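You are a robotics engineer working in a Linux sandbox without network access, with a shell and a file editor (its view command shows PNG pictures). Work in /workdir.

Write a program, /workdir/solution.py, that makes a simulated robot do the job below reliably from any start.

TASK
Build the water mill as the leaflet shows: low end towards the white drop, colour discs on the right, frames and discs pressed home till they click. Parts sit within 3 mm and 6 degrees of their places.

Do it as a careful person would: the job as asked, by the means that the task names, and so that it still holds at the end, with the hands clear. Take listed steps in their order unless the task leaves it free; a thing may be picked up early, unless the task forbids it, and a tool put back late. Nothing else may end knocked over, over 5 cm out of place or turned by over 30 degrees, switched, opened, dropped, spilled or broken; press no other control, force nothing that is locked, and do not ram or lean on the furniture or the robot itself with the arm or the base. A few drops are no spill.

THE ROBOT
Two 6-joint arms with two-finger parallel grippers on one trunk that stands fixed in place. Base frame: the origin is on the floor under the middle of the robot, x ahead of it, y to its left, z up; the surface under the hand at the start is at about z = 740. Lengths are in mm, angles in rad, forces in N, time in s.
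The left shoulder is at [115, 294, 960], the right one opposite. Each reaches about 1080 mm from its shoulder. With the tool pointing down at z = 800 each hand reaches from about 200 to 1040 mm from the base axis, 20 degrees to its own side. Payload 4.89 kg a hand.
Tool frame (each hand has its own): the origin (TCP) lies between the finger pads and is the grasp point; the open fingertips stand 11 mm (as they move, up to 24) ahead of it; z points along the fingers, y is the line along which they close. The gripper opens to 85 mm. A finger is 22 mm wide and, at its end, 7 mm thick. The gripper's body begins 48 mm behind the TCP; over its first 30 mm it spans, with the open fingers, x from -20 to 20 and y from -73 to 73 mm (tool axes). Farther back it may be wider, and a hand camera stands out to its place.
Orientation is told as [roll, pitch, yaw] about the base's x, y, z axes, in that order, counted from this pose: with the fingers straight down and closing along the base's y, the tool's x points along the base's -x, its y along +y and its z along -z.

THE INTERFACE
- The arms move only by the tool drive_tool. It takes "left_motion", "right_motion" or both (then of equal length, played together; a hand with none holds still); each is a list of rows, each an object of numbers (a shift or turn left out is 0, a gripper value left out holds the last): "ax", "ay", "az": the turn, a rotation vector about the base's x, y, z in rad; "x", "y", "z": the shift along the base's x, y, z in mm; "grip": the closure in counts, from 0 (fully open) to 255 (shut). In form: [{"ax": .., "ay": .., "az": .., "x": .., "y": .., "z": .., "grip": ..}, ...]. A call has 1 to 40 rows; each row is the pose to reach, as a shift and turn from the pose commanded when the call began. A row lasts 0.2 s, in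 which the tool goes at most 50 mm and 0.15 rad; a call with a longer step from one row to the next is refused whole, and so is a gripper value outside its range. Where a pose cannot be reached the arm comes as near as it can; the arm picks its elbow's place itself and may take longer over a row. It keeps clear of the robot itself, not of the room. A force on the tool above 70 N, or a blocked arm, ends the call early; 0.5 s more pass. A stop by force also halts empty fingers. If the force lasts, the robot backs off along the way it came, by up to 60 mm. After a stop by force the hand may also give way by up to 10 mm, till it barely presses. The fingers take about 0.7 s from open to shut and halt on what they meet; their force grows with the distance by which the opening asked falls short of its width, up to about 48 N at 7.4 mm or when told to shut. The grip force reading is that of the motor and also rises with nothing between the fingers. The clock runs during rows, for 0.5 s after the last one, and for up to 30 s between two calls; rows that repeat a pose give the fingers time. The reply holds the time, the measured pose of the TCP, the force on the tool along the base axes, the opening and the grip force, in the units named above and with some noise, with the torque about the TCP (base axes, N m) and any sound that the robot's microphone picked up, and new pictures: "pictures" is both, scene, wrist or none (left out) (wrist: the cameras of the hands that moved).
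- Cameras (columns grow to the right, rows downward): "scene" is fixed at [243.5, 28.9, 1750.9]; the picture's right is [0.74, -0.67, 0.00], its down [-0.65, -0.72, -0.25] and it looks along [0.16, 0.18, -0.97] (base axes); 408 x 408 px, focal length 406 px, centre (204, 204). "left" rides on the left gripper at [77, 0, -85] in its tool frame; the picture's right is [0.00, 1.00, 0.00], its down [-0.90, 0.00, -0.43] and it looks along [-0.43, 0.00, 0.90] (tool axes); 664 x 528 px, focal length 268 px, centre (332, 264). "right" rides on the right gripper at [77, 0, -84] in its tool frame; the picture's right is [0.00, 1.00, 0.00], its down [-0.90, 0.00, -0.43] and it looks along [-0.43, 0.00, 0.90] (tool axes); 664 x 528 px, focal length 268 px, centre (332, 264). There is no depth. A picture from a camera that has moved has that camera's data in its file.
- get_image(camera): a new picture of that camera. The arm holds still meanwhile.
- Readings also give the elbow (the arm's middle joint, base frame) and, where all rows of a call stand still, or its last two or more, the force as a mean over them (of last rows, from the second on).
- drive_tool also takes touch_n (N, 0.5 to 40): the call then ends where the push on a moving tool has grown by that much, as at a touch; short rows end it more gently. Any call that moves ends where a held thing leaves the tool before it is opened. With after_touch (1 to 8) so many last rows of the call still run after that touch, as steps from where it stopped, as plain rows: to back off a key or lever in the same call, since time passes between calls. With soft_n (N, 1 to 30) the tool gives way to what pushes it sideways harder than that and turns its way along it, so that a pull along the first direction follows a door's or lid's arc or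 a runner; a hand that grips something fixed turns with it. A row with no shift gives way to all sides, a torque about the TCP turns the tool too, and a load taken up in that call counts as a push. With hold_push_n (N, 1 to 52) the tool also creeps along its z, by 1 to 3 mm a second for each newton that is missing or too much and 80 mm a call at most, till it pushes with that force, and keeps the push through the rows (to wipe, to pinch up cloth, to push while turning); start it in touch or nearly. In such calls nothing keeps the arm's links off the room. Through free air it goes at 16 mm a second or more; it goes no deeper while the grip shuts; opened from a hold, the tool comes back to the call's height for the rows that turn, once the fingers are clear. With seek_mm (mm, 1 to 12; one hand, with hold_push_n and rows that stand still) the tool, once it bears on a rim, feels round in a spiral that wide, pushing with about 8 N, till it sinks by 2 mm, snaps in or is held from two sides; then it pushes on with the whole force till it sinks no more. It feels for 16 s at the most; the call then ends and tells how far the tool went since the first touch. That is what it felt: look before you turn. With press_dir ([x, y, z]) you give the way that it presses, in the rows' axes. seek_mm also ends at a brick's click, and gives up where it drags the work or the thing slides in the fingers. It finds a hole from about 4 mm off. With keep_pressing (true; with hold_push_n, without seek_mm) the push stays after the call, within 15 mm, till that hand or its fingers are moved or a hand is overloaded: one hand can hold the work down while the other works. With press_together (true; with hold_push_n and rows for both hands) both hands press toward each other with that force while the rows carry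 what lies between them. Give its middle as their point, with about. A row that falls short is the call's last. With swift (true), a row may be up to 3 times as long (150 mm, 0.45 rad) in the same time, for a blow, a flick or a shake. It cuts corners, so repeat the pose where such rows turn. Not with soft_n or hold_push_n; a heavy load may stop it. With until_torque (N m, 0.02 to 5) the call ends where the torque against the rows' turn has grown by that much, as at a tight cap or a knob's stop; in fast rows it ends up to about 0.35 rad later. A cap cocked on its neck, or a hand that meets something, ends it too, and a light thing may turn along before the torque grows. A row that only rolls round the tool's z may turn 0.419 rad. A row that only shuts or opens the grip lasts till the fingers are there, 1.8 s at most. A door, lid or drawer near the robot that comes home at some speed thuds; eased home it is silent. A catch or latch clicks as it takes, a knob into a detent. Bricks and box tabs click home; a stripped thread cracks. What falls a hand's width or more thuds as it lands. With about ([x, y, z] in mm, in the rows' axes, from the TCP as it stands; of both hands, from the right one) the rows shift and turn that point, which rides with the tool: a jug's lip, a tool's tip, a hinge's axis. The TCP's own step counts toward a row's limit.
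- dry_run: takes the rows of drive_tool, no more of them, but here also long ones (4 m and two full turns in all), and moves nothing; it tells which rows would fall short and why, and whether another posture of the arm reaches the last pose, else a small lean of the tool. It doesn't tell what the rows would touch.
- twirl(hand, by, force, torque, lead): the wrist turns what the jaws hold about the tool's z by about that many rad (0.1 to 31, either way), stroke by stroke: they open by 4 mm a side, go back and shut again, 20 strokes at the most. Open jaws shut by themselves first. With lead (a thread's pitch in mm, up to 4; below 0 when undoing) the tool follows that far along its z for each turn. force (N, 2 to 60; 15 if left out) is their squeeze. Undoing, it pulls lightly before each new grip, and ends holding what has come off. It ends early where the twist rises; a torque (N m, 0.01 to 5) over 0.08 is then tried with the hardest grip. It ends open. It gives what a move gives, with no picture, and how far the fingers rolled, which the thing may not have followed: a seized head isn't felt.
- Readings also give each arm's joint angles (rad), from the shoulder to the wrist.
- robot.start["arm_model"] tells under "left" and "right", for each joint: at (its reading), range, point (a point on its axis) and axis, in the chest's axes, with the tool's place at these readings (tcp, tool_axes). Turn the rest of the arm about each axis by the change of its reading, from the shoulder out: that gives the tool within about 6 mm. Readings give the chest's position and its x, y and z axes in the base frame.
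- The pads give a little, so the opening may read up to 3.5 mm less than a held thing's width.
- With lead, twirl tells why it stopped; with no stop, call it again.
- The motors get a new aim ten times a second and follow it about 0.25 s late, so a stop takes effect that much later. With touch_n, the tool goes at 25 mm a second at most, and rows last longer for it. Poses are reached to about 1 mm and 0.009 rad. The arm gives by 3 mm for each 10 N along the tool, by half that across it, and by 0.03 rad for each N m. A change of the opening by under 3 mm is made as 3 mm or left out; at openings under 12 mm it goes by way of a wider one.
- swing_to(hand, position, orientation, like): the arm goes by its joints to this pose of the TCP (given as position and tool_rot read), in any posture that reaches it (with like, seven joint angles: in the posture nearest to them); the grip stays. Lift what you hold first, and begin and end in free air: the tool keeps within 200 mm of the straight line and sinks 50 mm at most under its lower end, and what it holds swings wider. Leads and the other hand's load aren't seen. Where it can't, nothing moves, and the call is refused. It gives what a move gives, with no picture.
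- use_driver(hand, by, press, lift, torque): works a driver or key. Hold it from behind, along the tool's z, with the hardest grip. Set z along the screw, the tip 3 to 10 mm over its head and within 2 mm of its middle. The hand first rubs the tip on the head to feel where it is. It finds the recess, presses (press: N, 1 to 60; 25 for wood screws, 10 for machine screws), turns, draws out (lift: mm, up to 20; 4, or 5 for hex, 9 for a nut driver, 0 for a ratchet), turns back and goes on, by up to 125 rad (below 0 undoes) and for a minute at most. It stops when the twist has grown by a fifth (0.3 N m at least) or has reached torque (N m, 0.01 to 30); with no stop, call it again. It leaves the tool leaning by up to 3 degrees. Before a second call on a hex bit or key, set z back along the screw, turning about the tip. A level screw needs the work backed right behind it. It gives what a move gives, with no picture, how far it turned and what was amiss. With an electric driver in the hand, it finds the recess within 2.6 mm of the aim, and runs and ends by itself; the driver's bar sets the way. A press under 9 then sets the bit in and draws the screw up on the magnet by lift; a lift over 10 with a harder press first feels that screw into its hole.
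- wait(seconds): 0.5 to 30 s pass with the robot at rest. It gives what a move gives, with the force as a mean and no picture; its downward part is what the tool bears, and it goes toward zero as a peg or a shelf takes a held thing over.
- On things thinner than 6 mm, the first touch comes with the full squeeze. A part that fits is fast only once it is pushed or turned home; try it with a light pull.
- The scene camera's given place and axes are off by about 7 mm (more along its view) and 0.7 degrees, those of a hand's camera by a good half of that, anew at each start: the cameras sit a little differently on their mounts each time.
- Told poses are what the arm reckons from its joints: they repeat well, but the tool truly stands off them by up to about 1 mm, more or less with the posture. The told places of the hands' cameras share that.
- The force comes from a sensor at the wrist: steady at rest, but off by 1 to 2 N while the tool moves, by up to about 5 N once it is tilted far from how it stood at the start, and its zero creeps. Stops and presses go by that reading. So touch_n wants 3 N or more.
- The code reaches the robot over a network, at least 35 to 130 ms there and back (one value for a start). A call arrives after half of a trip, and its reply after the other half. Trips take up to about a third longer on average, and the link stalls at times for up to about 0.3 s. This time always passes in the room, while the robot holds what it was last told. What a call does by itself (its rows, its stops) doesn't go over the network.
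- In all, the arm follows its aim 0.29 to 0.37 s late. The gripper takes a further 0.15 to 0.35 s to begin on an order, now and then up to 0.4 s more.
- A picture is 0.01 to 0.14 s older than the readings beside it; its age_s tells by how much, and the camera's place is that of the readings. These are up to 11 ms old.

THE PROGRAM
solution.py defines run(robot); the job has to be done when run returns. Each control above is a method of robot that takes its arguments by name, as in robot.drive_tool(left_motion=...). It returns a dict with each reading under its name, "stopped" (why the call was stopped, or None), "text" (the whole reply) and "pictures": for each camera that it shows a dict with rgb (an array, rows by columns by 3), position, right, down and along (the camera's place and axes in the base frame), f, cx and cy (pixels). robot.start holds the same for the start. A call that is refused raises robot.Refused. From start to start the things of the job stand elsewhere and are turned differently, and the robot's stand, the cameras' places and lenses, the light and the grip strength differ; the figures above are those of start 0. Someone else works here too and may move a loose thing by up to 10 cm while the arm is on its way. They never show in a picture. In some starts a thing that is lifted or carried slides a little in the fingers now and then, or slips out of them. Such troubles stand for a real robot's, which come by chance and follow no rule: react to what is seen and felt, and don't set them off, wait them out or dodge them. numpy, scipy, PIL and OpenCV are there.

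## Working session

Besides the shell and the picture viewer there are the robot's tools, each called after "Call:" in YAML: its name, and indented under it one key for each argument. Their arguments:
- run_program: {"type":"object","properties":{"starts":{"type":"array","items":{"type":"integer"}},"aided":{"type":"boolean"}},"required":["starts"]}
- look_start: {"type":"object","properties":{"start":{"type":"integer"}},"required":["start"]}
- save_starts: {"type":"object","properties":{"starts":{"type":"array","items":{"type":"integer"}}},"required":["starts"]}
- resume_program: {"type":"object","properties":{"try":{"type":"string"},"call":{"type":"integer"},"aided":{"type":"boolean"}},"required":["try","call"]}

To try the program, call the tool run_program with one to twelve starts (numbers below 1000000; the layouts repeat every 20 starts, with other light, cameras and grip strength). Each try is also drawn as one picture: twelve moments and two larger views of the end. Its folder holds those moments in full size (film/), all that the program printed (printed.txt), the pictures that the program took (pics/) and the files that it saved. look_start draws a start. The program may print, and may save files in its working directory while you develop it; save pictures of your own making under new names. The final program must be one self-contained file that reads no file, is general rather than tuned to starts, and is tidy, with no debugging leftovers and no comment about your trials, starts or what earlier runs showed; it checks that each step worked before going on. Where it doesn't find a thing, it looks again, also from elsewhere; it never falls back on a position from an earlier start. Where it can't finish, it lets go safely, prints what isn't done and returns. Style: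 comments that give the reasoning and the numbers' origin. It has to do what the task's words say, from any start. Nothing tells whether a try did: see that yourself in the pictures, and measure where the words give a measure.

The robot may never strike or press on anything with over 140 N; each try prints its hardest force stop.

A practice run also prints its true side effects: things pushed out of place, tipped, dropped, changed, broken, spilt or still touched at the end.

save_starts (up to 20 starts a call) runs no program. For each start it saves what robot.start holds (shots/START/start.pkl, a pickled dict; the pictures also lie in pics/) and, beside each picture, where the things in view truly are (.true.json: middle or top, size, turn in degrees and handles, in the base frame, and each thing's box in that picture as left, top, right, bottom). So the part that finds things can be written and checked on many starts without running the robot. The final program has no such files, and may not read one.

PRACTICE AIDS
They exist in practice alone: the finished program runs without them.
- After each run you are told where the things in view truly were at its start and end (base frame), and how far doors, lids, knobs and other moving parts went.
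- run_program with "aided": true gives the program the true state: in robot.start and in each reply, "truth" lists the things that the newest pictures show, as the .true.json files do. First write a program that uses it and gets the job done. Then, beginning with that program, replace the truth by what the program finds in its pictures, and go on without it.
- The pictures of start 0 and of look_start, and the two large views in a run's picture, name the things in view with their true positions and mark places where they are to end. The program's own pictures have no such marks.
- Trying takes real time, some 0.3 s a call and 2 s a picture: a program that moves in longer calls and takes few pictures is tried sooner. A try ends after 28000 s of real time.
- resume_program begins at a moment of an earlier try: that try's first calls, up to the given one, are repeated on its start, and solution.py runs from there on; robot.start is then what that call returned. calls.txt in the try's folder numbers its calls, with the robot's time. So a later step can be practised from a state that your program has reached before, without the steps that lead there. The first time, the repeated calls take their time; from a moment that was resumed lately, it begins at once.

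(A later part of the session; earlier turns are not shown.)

Call:
run_program:
  starts: [0]
  aided: true

```text
start 0: the program ran to its end; ended at 23 s after 27 calls; force stops 0; side effects: none; picture: runs/002_start0/film.png
truly, at the start (base frame, mm): mill basin middle [511.0, 165.0, 753.0], turned -91.0 degrees; paddle wheel middle [603.0, -105.0, 787.0], turned 93.0 degrees; paddle wheel middle [503.0, -104.0, 787.0], turned 93.0 degrees; yellow bridge middle [536.0, 365.0, 773.0], turned 4.0 degrees; orange hopper middle [408.0, -29.0, 784.0], turned -91.0 degrees; hopper strainer middle [408.0, -159.0, 763.0], turned -88.0 degrees; side frame middle [529.0, 521.0, 836.0], turned -86.0 degrees; colour disc middle [389.0, 476.0, 753.0], turned -61.0 degrees; side frame middle [532.0, 464.0, 836.0], turned -86.0 degrees; colour disc middle [396.0, 376.0, 753.0], turned -36.0 degrees; frame tray middle [488.0, 426.0, 752.0], turned -86.0 degrees; wheel tray middle [512.0, -96.0, 753.0], turned -91.0 degrees; water mill leaflet middle [824.0, 190.0, 873.0], turned -92.0 degrees
truly, at the end (base frame, mm): mill basin middle [511.0, 165.0, 753.0], turned -91.0 degrees; paddle wheel middle [603.0, -105.0, 787.0], turned 93.0 degrees; yellow bridge middle [536.0, 365.0, 773.0], turned 4.0 degrees; orange hopper middle [408.0, -29.0, 784.0], turned -91.0 degrees; side frame middle [529.0, 521.0, 836.0], turned -86.0 degrees; colour disc middle [389.0, 476.0, 753.0], turned -61.0 degrees; side frame middle [532.0, 464.0, 836.0], turned -86.0 degrees; colour disc middle [396.0, 376.0, 753.0], turned -36.0 degrees; water mill leaflet middle [824.0, 190.0, 873.0], turned -92.0 degrees; frame tray middle [488.0, 426.0, 752.0], turned -86.0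 degrees
476.0, 753.0], 'size': [48.0, 48.0, 16.0], 'yaw': -61.0, 'tilt': 0, 'foot_top_z': [745.0, 761.0]}, {'name': 'side frame', 'centre': [532.0, 464.0, 836.0], 'size': [12.0, 150.0, 174.0], 'yaw': -86.0, 'tilt': 0, 'foot_top_z': [749.0, 923.0]}, {'name': 'colour disc', 'centre': [396.0, 376.0, 753.0], 'size': [48.0, 48.0, 16.0], 'yaw': -36.0, 'tilt': 0, 'foot_top_z': [745.0, 761.0]}, {'name': 'frame tray', 'centre': [488.0, 426.0, 752.0], 'size': [264.0, 310.0, 25.0], 'yaw': -86.0, 'tilt': 0, 'foot_top_z': [740.0, 765.0]}, {'name': 'wheel tray', 'centre': [512.0, -96.0, 753.0], 'size': [264.0, 310.0, 26.0], 'yaw': -91.0, 'tilt': 0, 'foot_top_z': [740.0, 766.0]}, {'name': 'water mill leaflet', 'centre': [824.0, 190.0, 873.0], 'size': [420.0, 193.0, 265.0], 'yaw': -92.0, 'tilt': 0, 'foot_top_z': [740.0, 1005.0]}]
left go [ 464  520 1100] err [  0.  -51.7 -89.3] [-0.    -0.003  0.   ] stopped in row 3 (left hand): the arm was blocked; the commanded pose is now the measured one F [0.6, 1.1, -0.2] open 85.2 t 1.2
right go [ 715.8  190.  1060.4] err [-1.1  0.4 -0.1] [-0.     0.     0.003] None F [1.4, -0.9, 0.3] open 85.2 t 3.5
right go [ 846.3   40.  1027.3] err [ 0.3 -0.2  0.5] [ 0.002  0.    -0.004] None F [1.9, 0.2, 0.5] open 85.2 t 6.0
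right go [ 846.3  140.  1027.3] err [-0.   0.4 -0.4] [0. 0. 0.] None F [1.3, 0.2, 1.0] open 85.2 t 7.7
right go [ 846.3  240.  1027.3] err [ -0.3 -85.5  -0.2] [ 0.002 -0.002  0.004] None F [2.0, 0.0, 1.4] open 85.2 t 8.7
right go [ 846.3  340.  1027.3] err [  -1.2 -183.8   -0.6] [ 0.003 -0.004  0.004] None F [1.9, 0.2, 0.3] open 85.2 t 9.8
right go [793.2 340.  954.4] err [  47.6 -174.2   67.4] [ 0.009 -0.008  0.005] None F [2.0, -0.1, 1.1] open 85.2 t 10.9
right go [793.2 240.  954.4] err [-1.9 -1.4 -0.9] [ 0.002 -0.005  0.003] None F [2.2, -0.6, 1.2] open 85.2 t 12.8
right go [793.2 140.  954.4] err [1.1 1.5 0.7] [-0.004  0.    -0.006] None F [1.5, 0.3, 0.6] open 85.2 t 14.4
right go [793.2  40.  954.4] err [-0.2  0.1  0.5] [-0.004 -0.002  0.002] None F [1.9, 0.4, 0.7] open 85.2 t 16.1
right go [751.9  40.  897.7] err [ 0.4 -0.4  0.4] [0.001 0.002 0.   ] None F [1.6, 0.2, 1.1] open 85.2 t 17.6
right go [751.9 140.  897.7] err [-0.1  0.3 -1. ] [0.001 0.004 0.002] None F [1.3, -0.4, 0.6] open 85.2 t 19.3
right go [751.9 240.  897.7] err [-0.2  0.1 -0.1] [ 0.    -0.007  0.   ] None F [1.4, -0.8, 0.6] open 85.2 t 21.0
right go [751.9 340.  897.7] err [ -0.  -53.4  -0.3] [ 0.004  0.    -0.002] None F [1.4, 0.0, 0.8] open 85.2 t 22.6
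```

View /workdir/runs/002_start0/film.png

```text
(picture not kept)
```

```bash
cd /workdir; ls runs/002_start0 runs/002_start0/*/; cat runs/002_start0/calls.txt | head -5; python3 -c "
from PIL import Image
import pickle,glob
fs=sorted(glob.glob('runs/002_start0/**/snap*.pkl',recursive=True))
print(fs)
Image.fromarray(pickle.load(open(fs[0],'rb'))['pic']['rgb']).rotate(180).resize((1328,1056),Image.LANCZOS).save('m.png')"
```

```text
runs/002_start0:
calls.txt
film
film.png
pics
printed.txt
snap_001_right.pkl
snap_002_right.pkl
snap_003_right.pkl
snap_004_right.pkl
snap_005_right.pkl
snap_006_right.pkl
snap_007_right.pkl
snap_008_right.pkl
snap_009_right.pkl
snap_010_right.pkl
snap_011_right.pkl
snap_012_right.pkl
snap_013_right.pkl
solution.py

runs/002_start0/film/:
00_0s.png
01_0s.png
02_6s.png
03_6s.png
04_11s.png
05_11s.png
06_16s.png
07_16s.png
08_23s.png
09_23s.png
10_23s.png
11_23s.png

runs/002_start0/pics/:
000_left.json
000_left.png
000_right.json
000_right.png
000_scene.json
000_scene.png
003_right.json
003_right.png
006_right.json
006_right.png
008_right.json
008_right.png
010_right.json
010_right.png
012_right.json
012_right.png
014_right.json
014_right.png
017_right.json
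017_right.png
019_right.json
019_right.png
022_right.json
022_right.png
024_right.json
024_right.png
026_right.json
026_right.png
028_right.json
028_right.png
031_right.json
031_right.png
1 1.2 s drive_tool
2 3.5 s drive_tool
3 3.6 s get_image
4 6.0 s drive_tool
5 6.1 s get_image
['runs/002_start0/snap_001_right.pkl', 'runs/002_start0/snap_002_right.pkl', 'runs/002_start0/snap_003_right.pkl', 'runs/002_start0/snap_004_right.pkl', 'runs/002_start0/snap_005_right.pkl', 'runs/002_start0/snap_006_right.pkl', 'runs/002_start0/snap_007_right.pkl', 'runs/002_start0/snap_008_right.pkl', 'runs/002_start0/snap_009_right.pkl', 'runs/002_start0/snap_010_right.pkl', 'runs/002_start0/snap_011_right.pkl', 'runs/002_start0/snap_012_right.pkl', 'runs/002_start0/snap_013_right.pkl']
```

View /workdir/m.png

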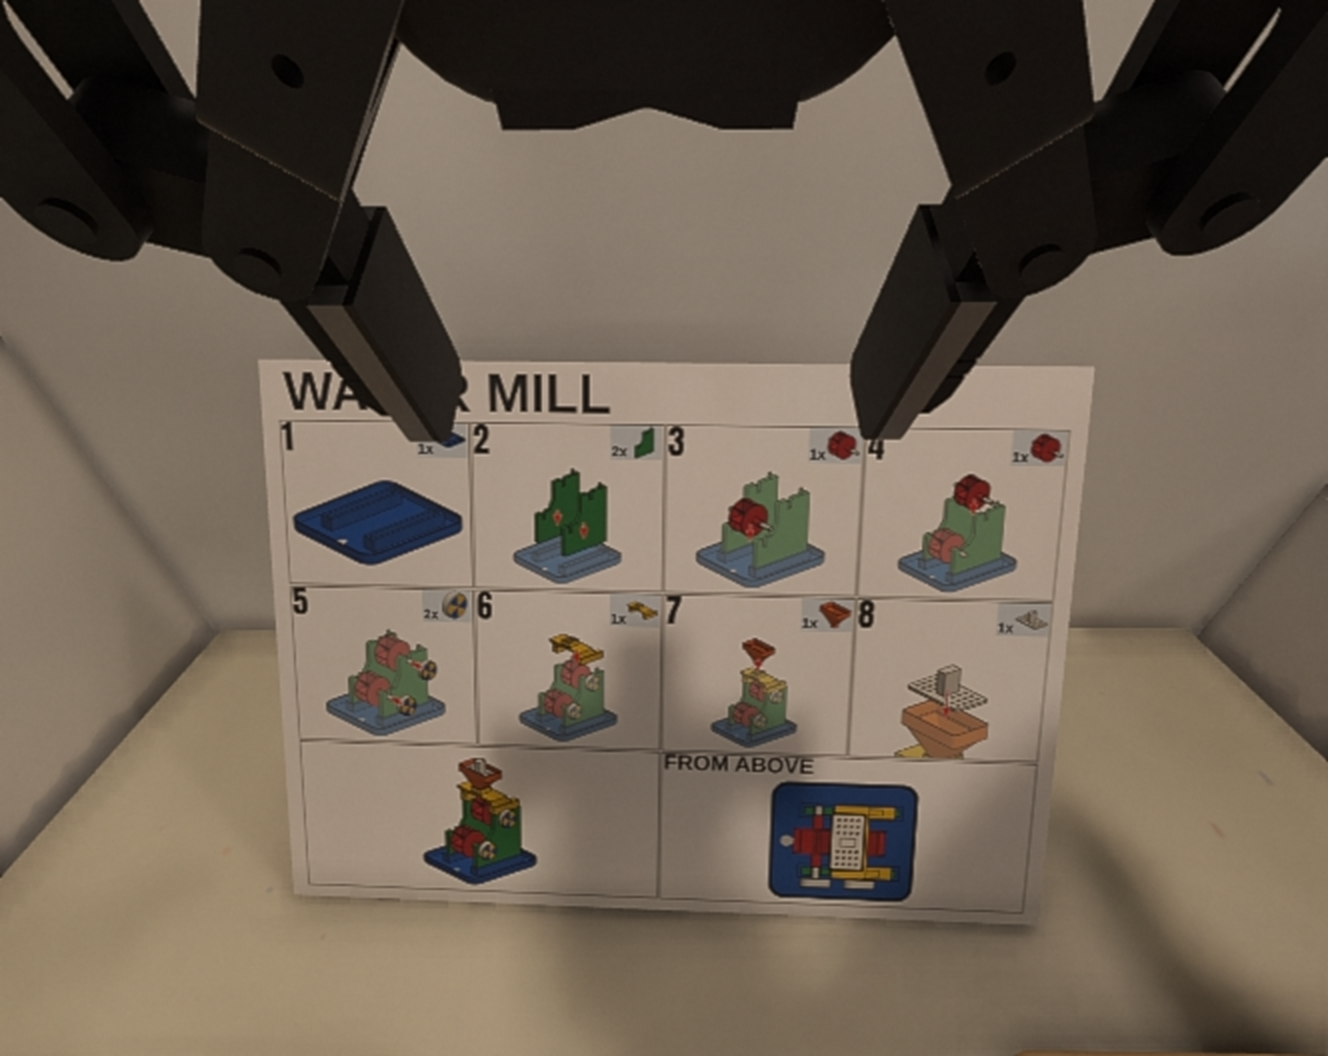

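```bash
cd /workdir; cat > dev/mont.py <<'EOF'
import sys,pickle,glob
from PIL import Image
def load(run,i): return pickle.load(open(glob.glob(f'/workdir/runs/{run}*/snap_{i:03d}_*.pkl')[0],'rb'))
def mont(ims,cols,out='/workdir/m.png'):
    w=max(i.size[0] for i in ims); h=max(i.size[1] for i in ims)
    W=Image.new('RGB',(w*cols,h*((len(ims)+cols-1)//cols)))
    for k,i in enumerate(ims): W.paste(i,(w*(k%cols),h*(k//cols)))
    W.save(out)
if __name__=='__main__':
    run=sys.argv[1]; cols=int(sys.argv[2])
    mont([Image.fromarray(load(run,int(i))['pic']['rgb']).rotate(180) for i in sys.argv[3:]],cols)
EOF
python3 -c "
import sys; sys.path.insert(0,'dev')
from mont import *
import numpy as np
ims=[]
for i in (3,5,7,8,9,11,12,13):
    a=load('002',i)['pic']['rgb'].astype(float); a=np.clip(a*1.45,0,255).astype('uint8')
    ims.append(Image.fromarray(a).rotate(180).crop((0,150,664,450)).resize((996,450),Image.LANCZOS))
mont(ims,2)"
```

```text
(no output)
```

View /workdir/m.png

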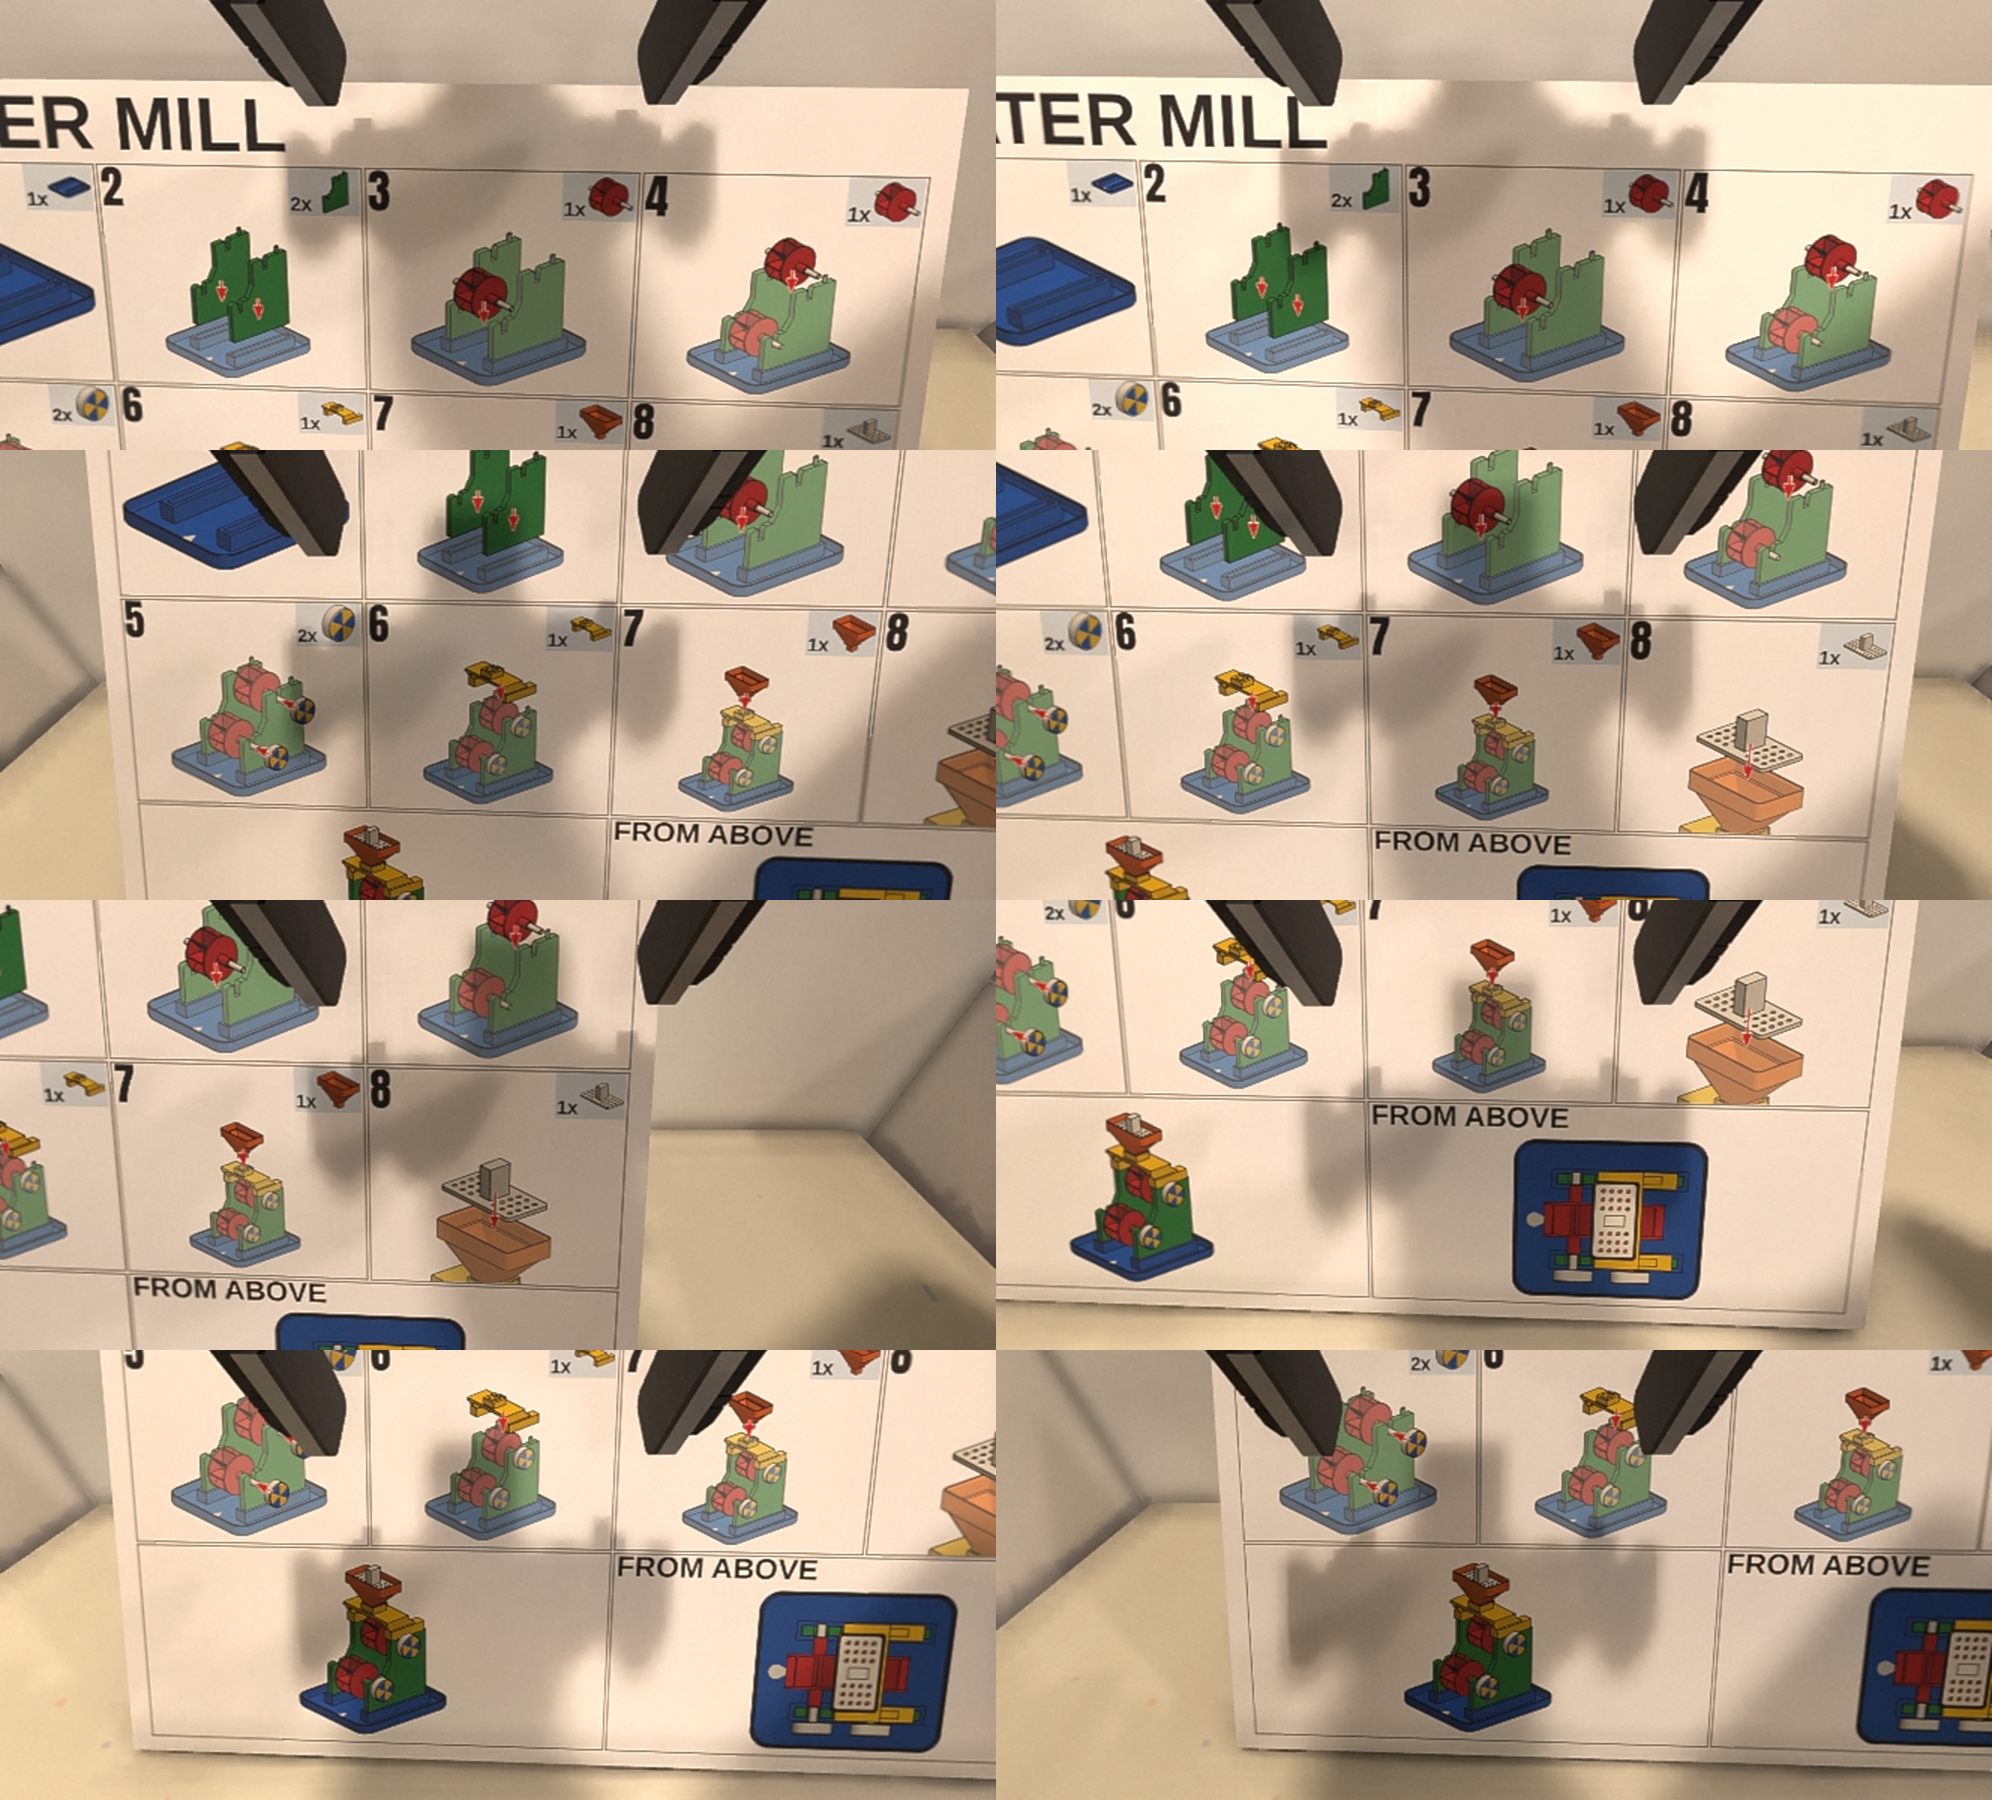

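```bash
cd /workdir; python3 -c "
import sys; sys.path.insert(0,'dev')
from mont import *
ims=[Image.open(f'shots/{s}/pics/000_{c}.png') for s in (1,6,7,11,14,19) for c in ('left','right')]
ims=[i.rotate(180).resize((498,396)) for i in ims]
mont(ims,4)"; grep -A0 "oven" all.txt | head -1 | cut -c1-700; cut -d'[' -f1 all.txt | grep -v == | sort | uniq -c; grep -n -E "==|oven" all.txt | cut -c1-60
```

```text
    mini oven door [677.0, -361.0, 1053.0] None None None None {'name': 'mini oven door', 'centre': [677.0, -361.0, 1053.0], 'handles': [[633.0, -358.0, 1148.0]], 'moves': 'turns', 'axis': [0.0, -1.0, 0.0], 'pivot': [677.0, -400.0, 932.0], 'now': -0.0, 'shut_open': [0.0, 88.0], 'box': [0, 351, 86, 429]}
     40     colour disc 
     19     frame tray 
     20     hopper strainer 
     20     mill basin 
      6     mini oven door 
     20     orange hopper 
     40     paddle wheel 
     40     side frame 
      9     water mill leaflet 
     20     wheel tray 
     20     yellow bridge 
1:== 0 [464.3, 451.1, 978.8] [559.5, -35.4, 1069.6] [0.004, 
15:== 1 [470.1, 434.7, 1073.3] [554.0, -86.8, 1087.9] [0.0, 
28:== 2 [492.4, 591.2, 1009.1] [558.1, 48.0, 1044.2] [0.0, 0
34:    mini oven door [677.0, -361.0, 1053.0] None None None
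42:== 3 [441.6, 550.1, 1083.9] [560.2, 5.7, 1056.2] [-0.002,
48:    mini oven door [677.0, -361.0, 1053.0] None None None
56:== 4 [541.7, 399.7, 987.8] [560.3, -1.3, 1078.4] [-0.003,
69:== 5 [389.5, 402.9, 996.0] [557.6, -59.1, 1026.2] [0.0, 0
83:== 6 [465.7, 392.9, 980.9] [622.7, -123.4, 1044.6] [0.0, 
89:    mini oven door [827.0, -511.0, 1053.0] None None None
97:== 7 [391.5, 514.4, 1085.3] [472.8, 37.6, 1078.2] [0.0, 0
111:== 8 [431.1, 357.9, 1061.2] [558.7, -41.8, 1056.4] [0.0,
125:== 9 [488.5, 420.0, 1087.8] [559.5, -31.9, 1034.6] [0.0,
139:== 10 [467.2, 447.3, 1008.8] [557.7, -47.6, 1082.5] [0.0
152:== 11 [348.4, 486.0, 1005.4] [557.6, 57.3, 1042.6] [0.00
158:    mini oven door [677.0, -361.0, 1053.0] None None Non
166:== 12 [485.9, 453.8, 1068.2] [559.5, 29.9, 1056.6] [0.0,
180:== 13 [382.9, 544.2, 1030.9] [559.3, 31.1, 1060.5] [0.0,
186:    mini oven door [677.0, -361.0, 1053.0] None None Non
194:== 14 [345.1, 487.9, 983.6] [560.3, 1.1, 992.5] [0.0, 0.
199:    mini oven door [777.0, -361.0, 1053.0] None None Non
207:== 15 [436.5, 561.2, 1001.9] [554.3, 82.3, 1016.9] [0.00
220:== 16 [421.2, 369.9, 1055.4] [559.6, -32.5, 985.4] [0.0,
233:== 17 [416.2, 495.0, 1051.4] [560.4, 4.8, 1053.1] [0.0, 
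247:== 18 [418.4, 435.3, 1020.0] [608.1, -76.0, 1045.4] [0.0
261:== 19 [377.2, 414.2, 1015.0] [471.2, 55.1, 1068.3] [-0.0
```

View /workdir/m.png

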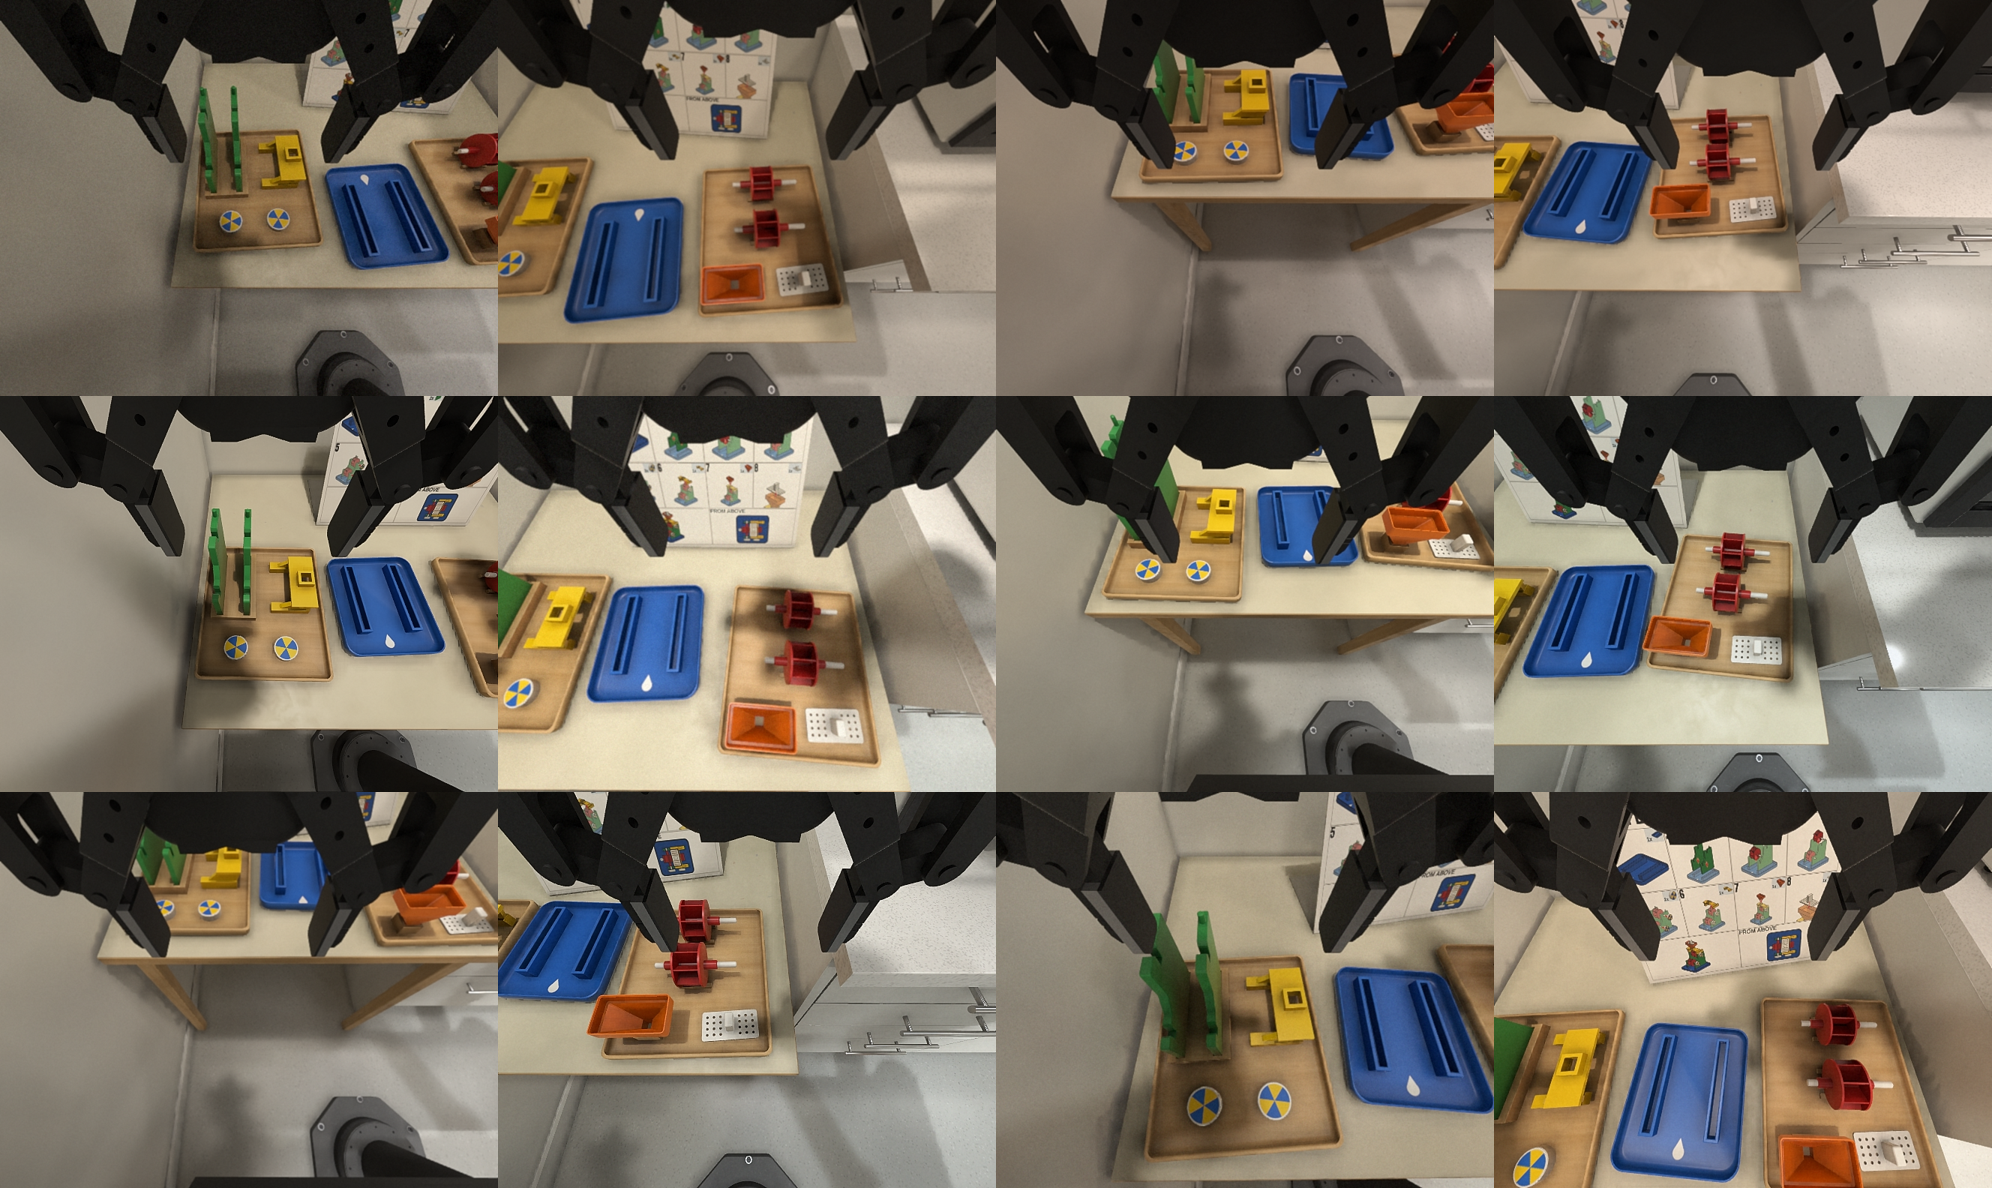

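```bash
cd /workdir; cat > dev/ortho.py <<'EOF'
import numpy as np, cv2, pickle
def ortho(pic,z,x0,x1,y0,y1,res):
    xs=np.arange(x1,x0,-res); ys=np.arange(y1,y0,-res)
    X,Y=np.meshgrid(xs,ys,indexing='ij')
    P=np.stack([X,Y,np.full_like(X,z)],-1)-pic['position']
    d=P@pic['along']; u=pic['cx']+pic['f']*(P@pic['right'])/d-0.5; v=pic['cy']+pic['f']*(P@pic['down'])/d-0.5
    u[d<1]=-9
    return cv2.remap(pic['rgb'],u.astype('f'),v.astype('f'),cv2.INTER_CUBIC)
def grid(im,x0,x1,y0,y1,res,step):
    im=im.copy()
    for x in np.arange(np.ceil(x0/step)*step,x1,step):
        r=int((x1-x)/res); im[r,::3]=(255,0,255); cv2.putText(im,str(int(x)),(0,r),0,0.35,(255,255,0))
    for y in np.arange(np.ceil(y0/step)*step,y1,step):
        c=int((y1-y)/res); im[::3,c]=(255,0,255); cv2.putText(im,str(int(y)),(c,10),0,0.35,(255,255,0))
    return im
EOF
python3 -c "
import sys; sys.path.insert(0,'dev')
from mont import *
from ortho import *
ims=[]
for s in range(20):
    d=pickle.load(open(f'shots/{s}/start.pkl','rb'))
    a=(100.,1250.,-400.,900.,2.6)
    im=grid(ortho(d['pictures']['scene'],740,*a),*a,100)
    cv2.putText(im,str(s),(440,430),0,1,(255,0,0),2)
    ims.append(Image.fromarray(im))
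mont(ims,4)"
```

```text
Traceback (most recent call last):
  File "<string>", line 9, in <module>
    im=grid(ortho(d['pictures']['scene'],740,*a),*a,100)
  File "/workdir/dev/ortho.py", line 14, in grid
    c=int((y1-y)/res); im[::3,c]=(255,0,255); cv2.putText(im,str(int(y)),(c,10),0,0.35,(255,255,0))
                       ~~^^^^^^^
IndexError: index 500 is out of bounds for axis 1 with size 500
```

View /workdir/m.png

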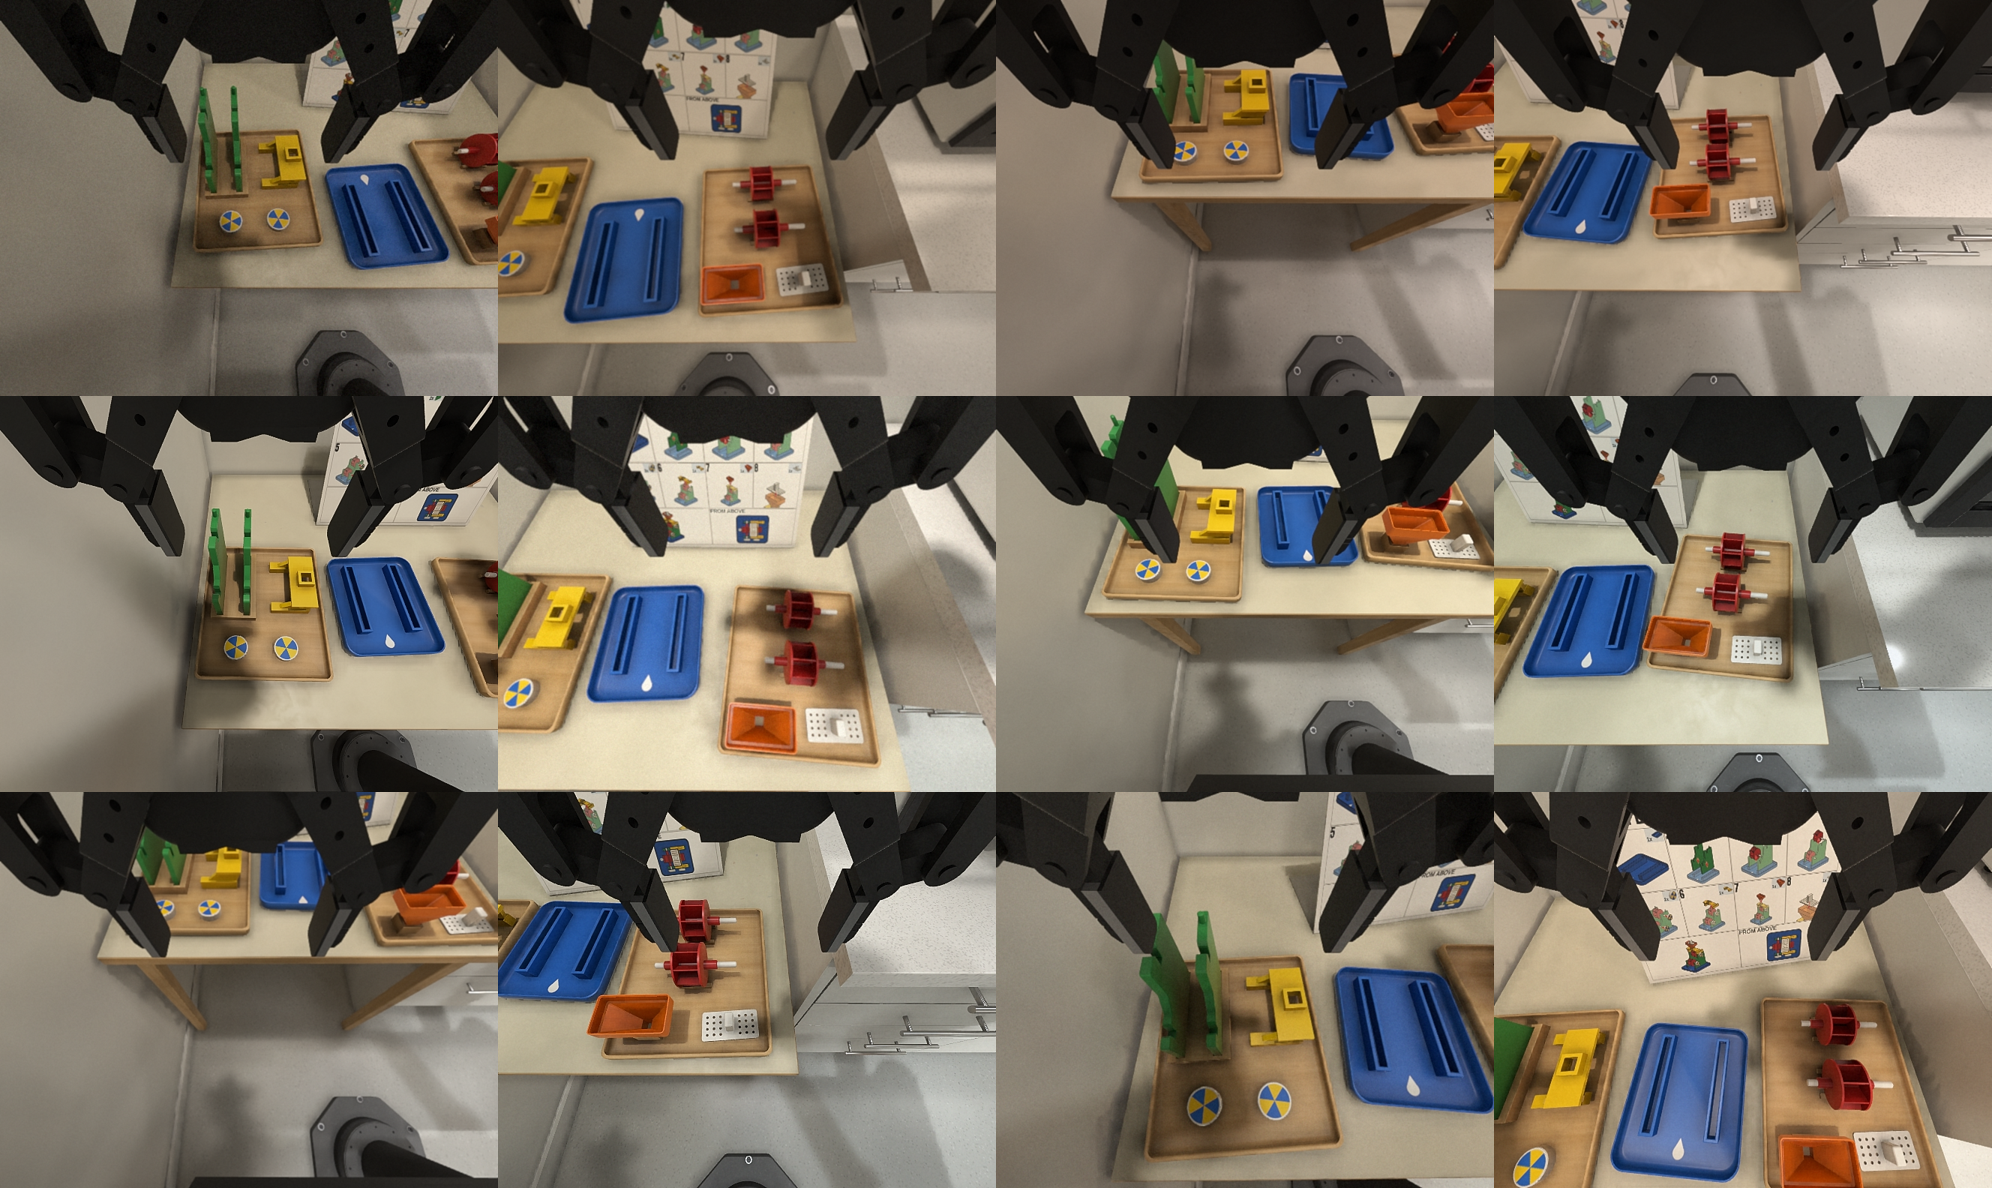

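```bash
cd /workdir; python3 -c "
import sys; sys.path.insert(0,'dev')
from mont import *
from ortho import *
ims=[]
for s in range(20):
    d=pickle.load(open(f'shots/{s}/start.pkl','rb'))
    a=(110.,1250.,-390.,910.,3.0)
    im=grid(ortho(d['pictures']['scene'],740,*a),*a,100)
    cv2.putText(im,str(s),(380,370),0,1,(255,0,0),2)
    ims.append(Image.fromarray(im))
mont(ims,4)" && echo ok
```

```text
ok
```

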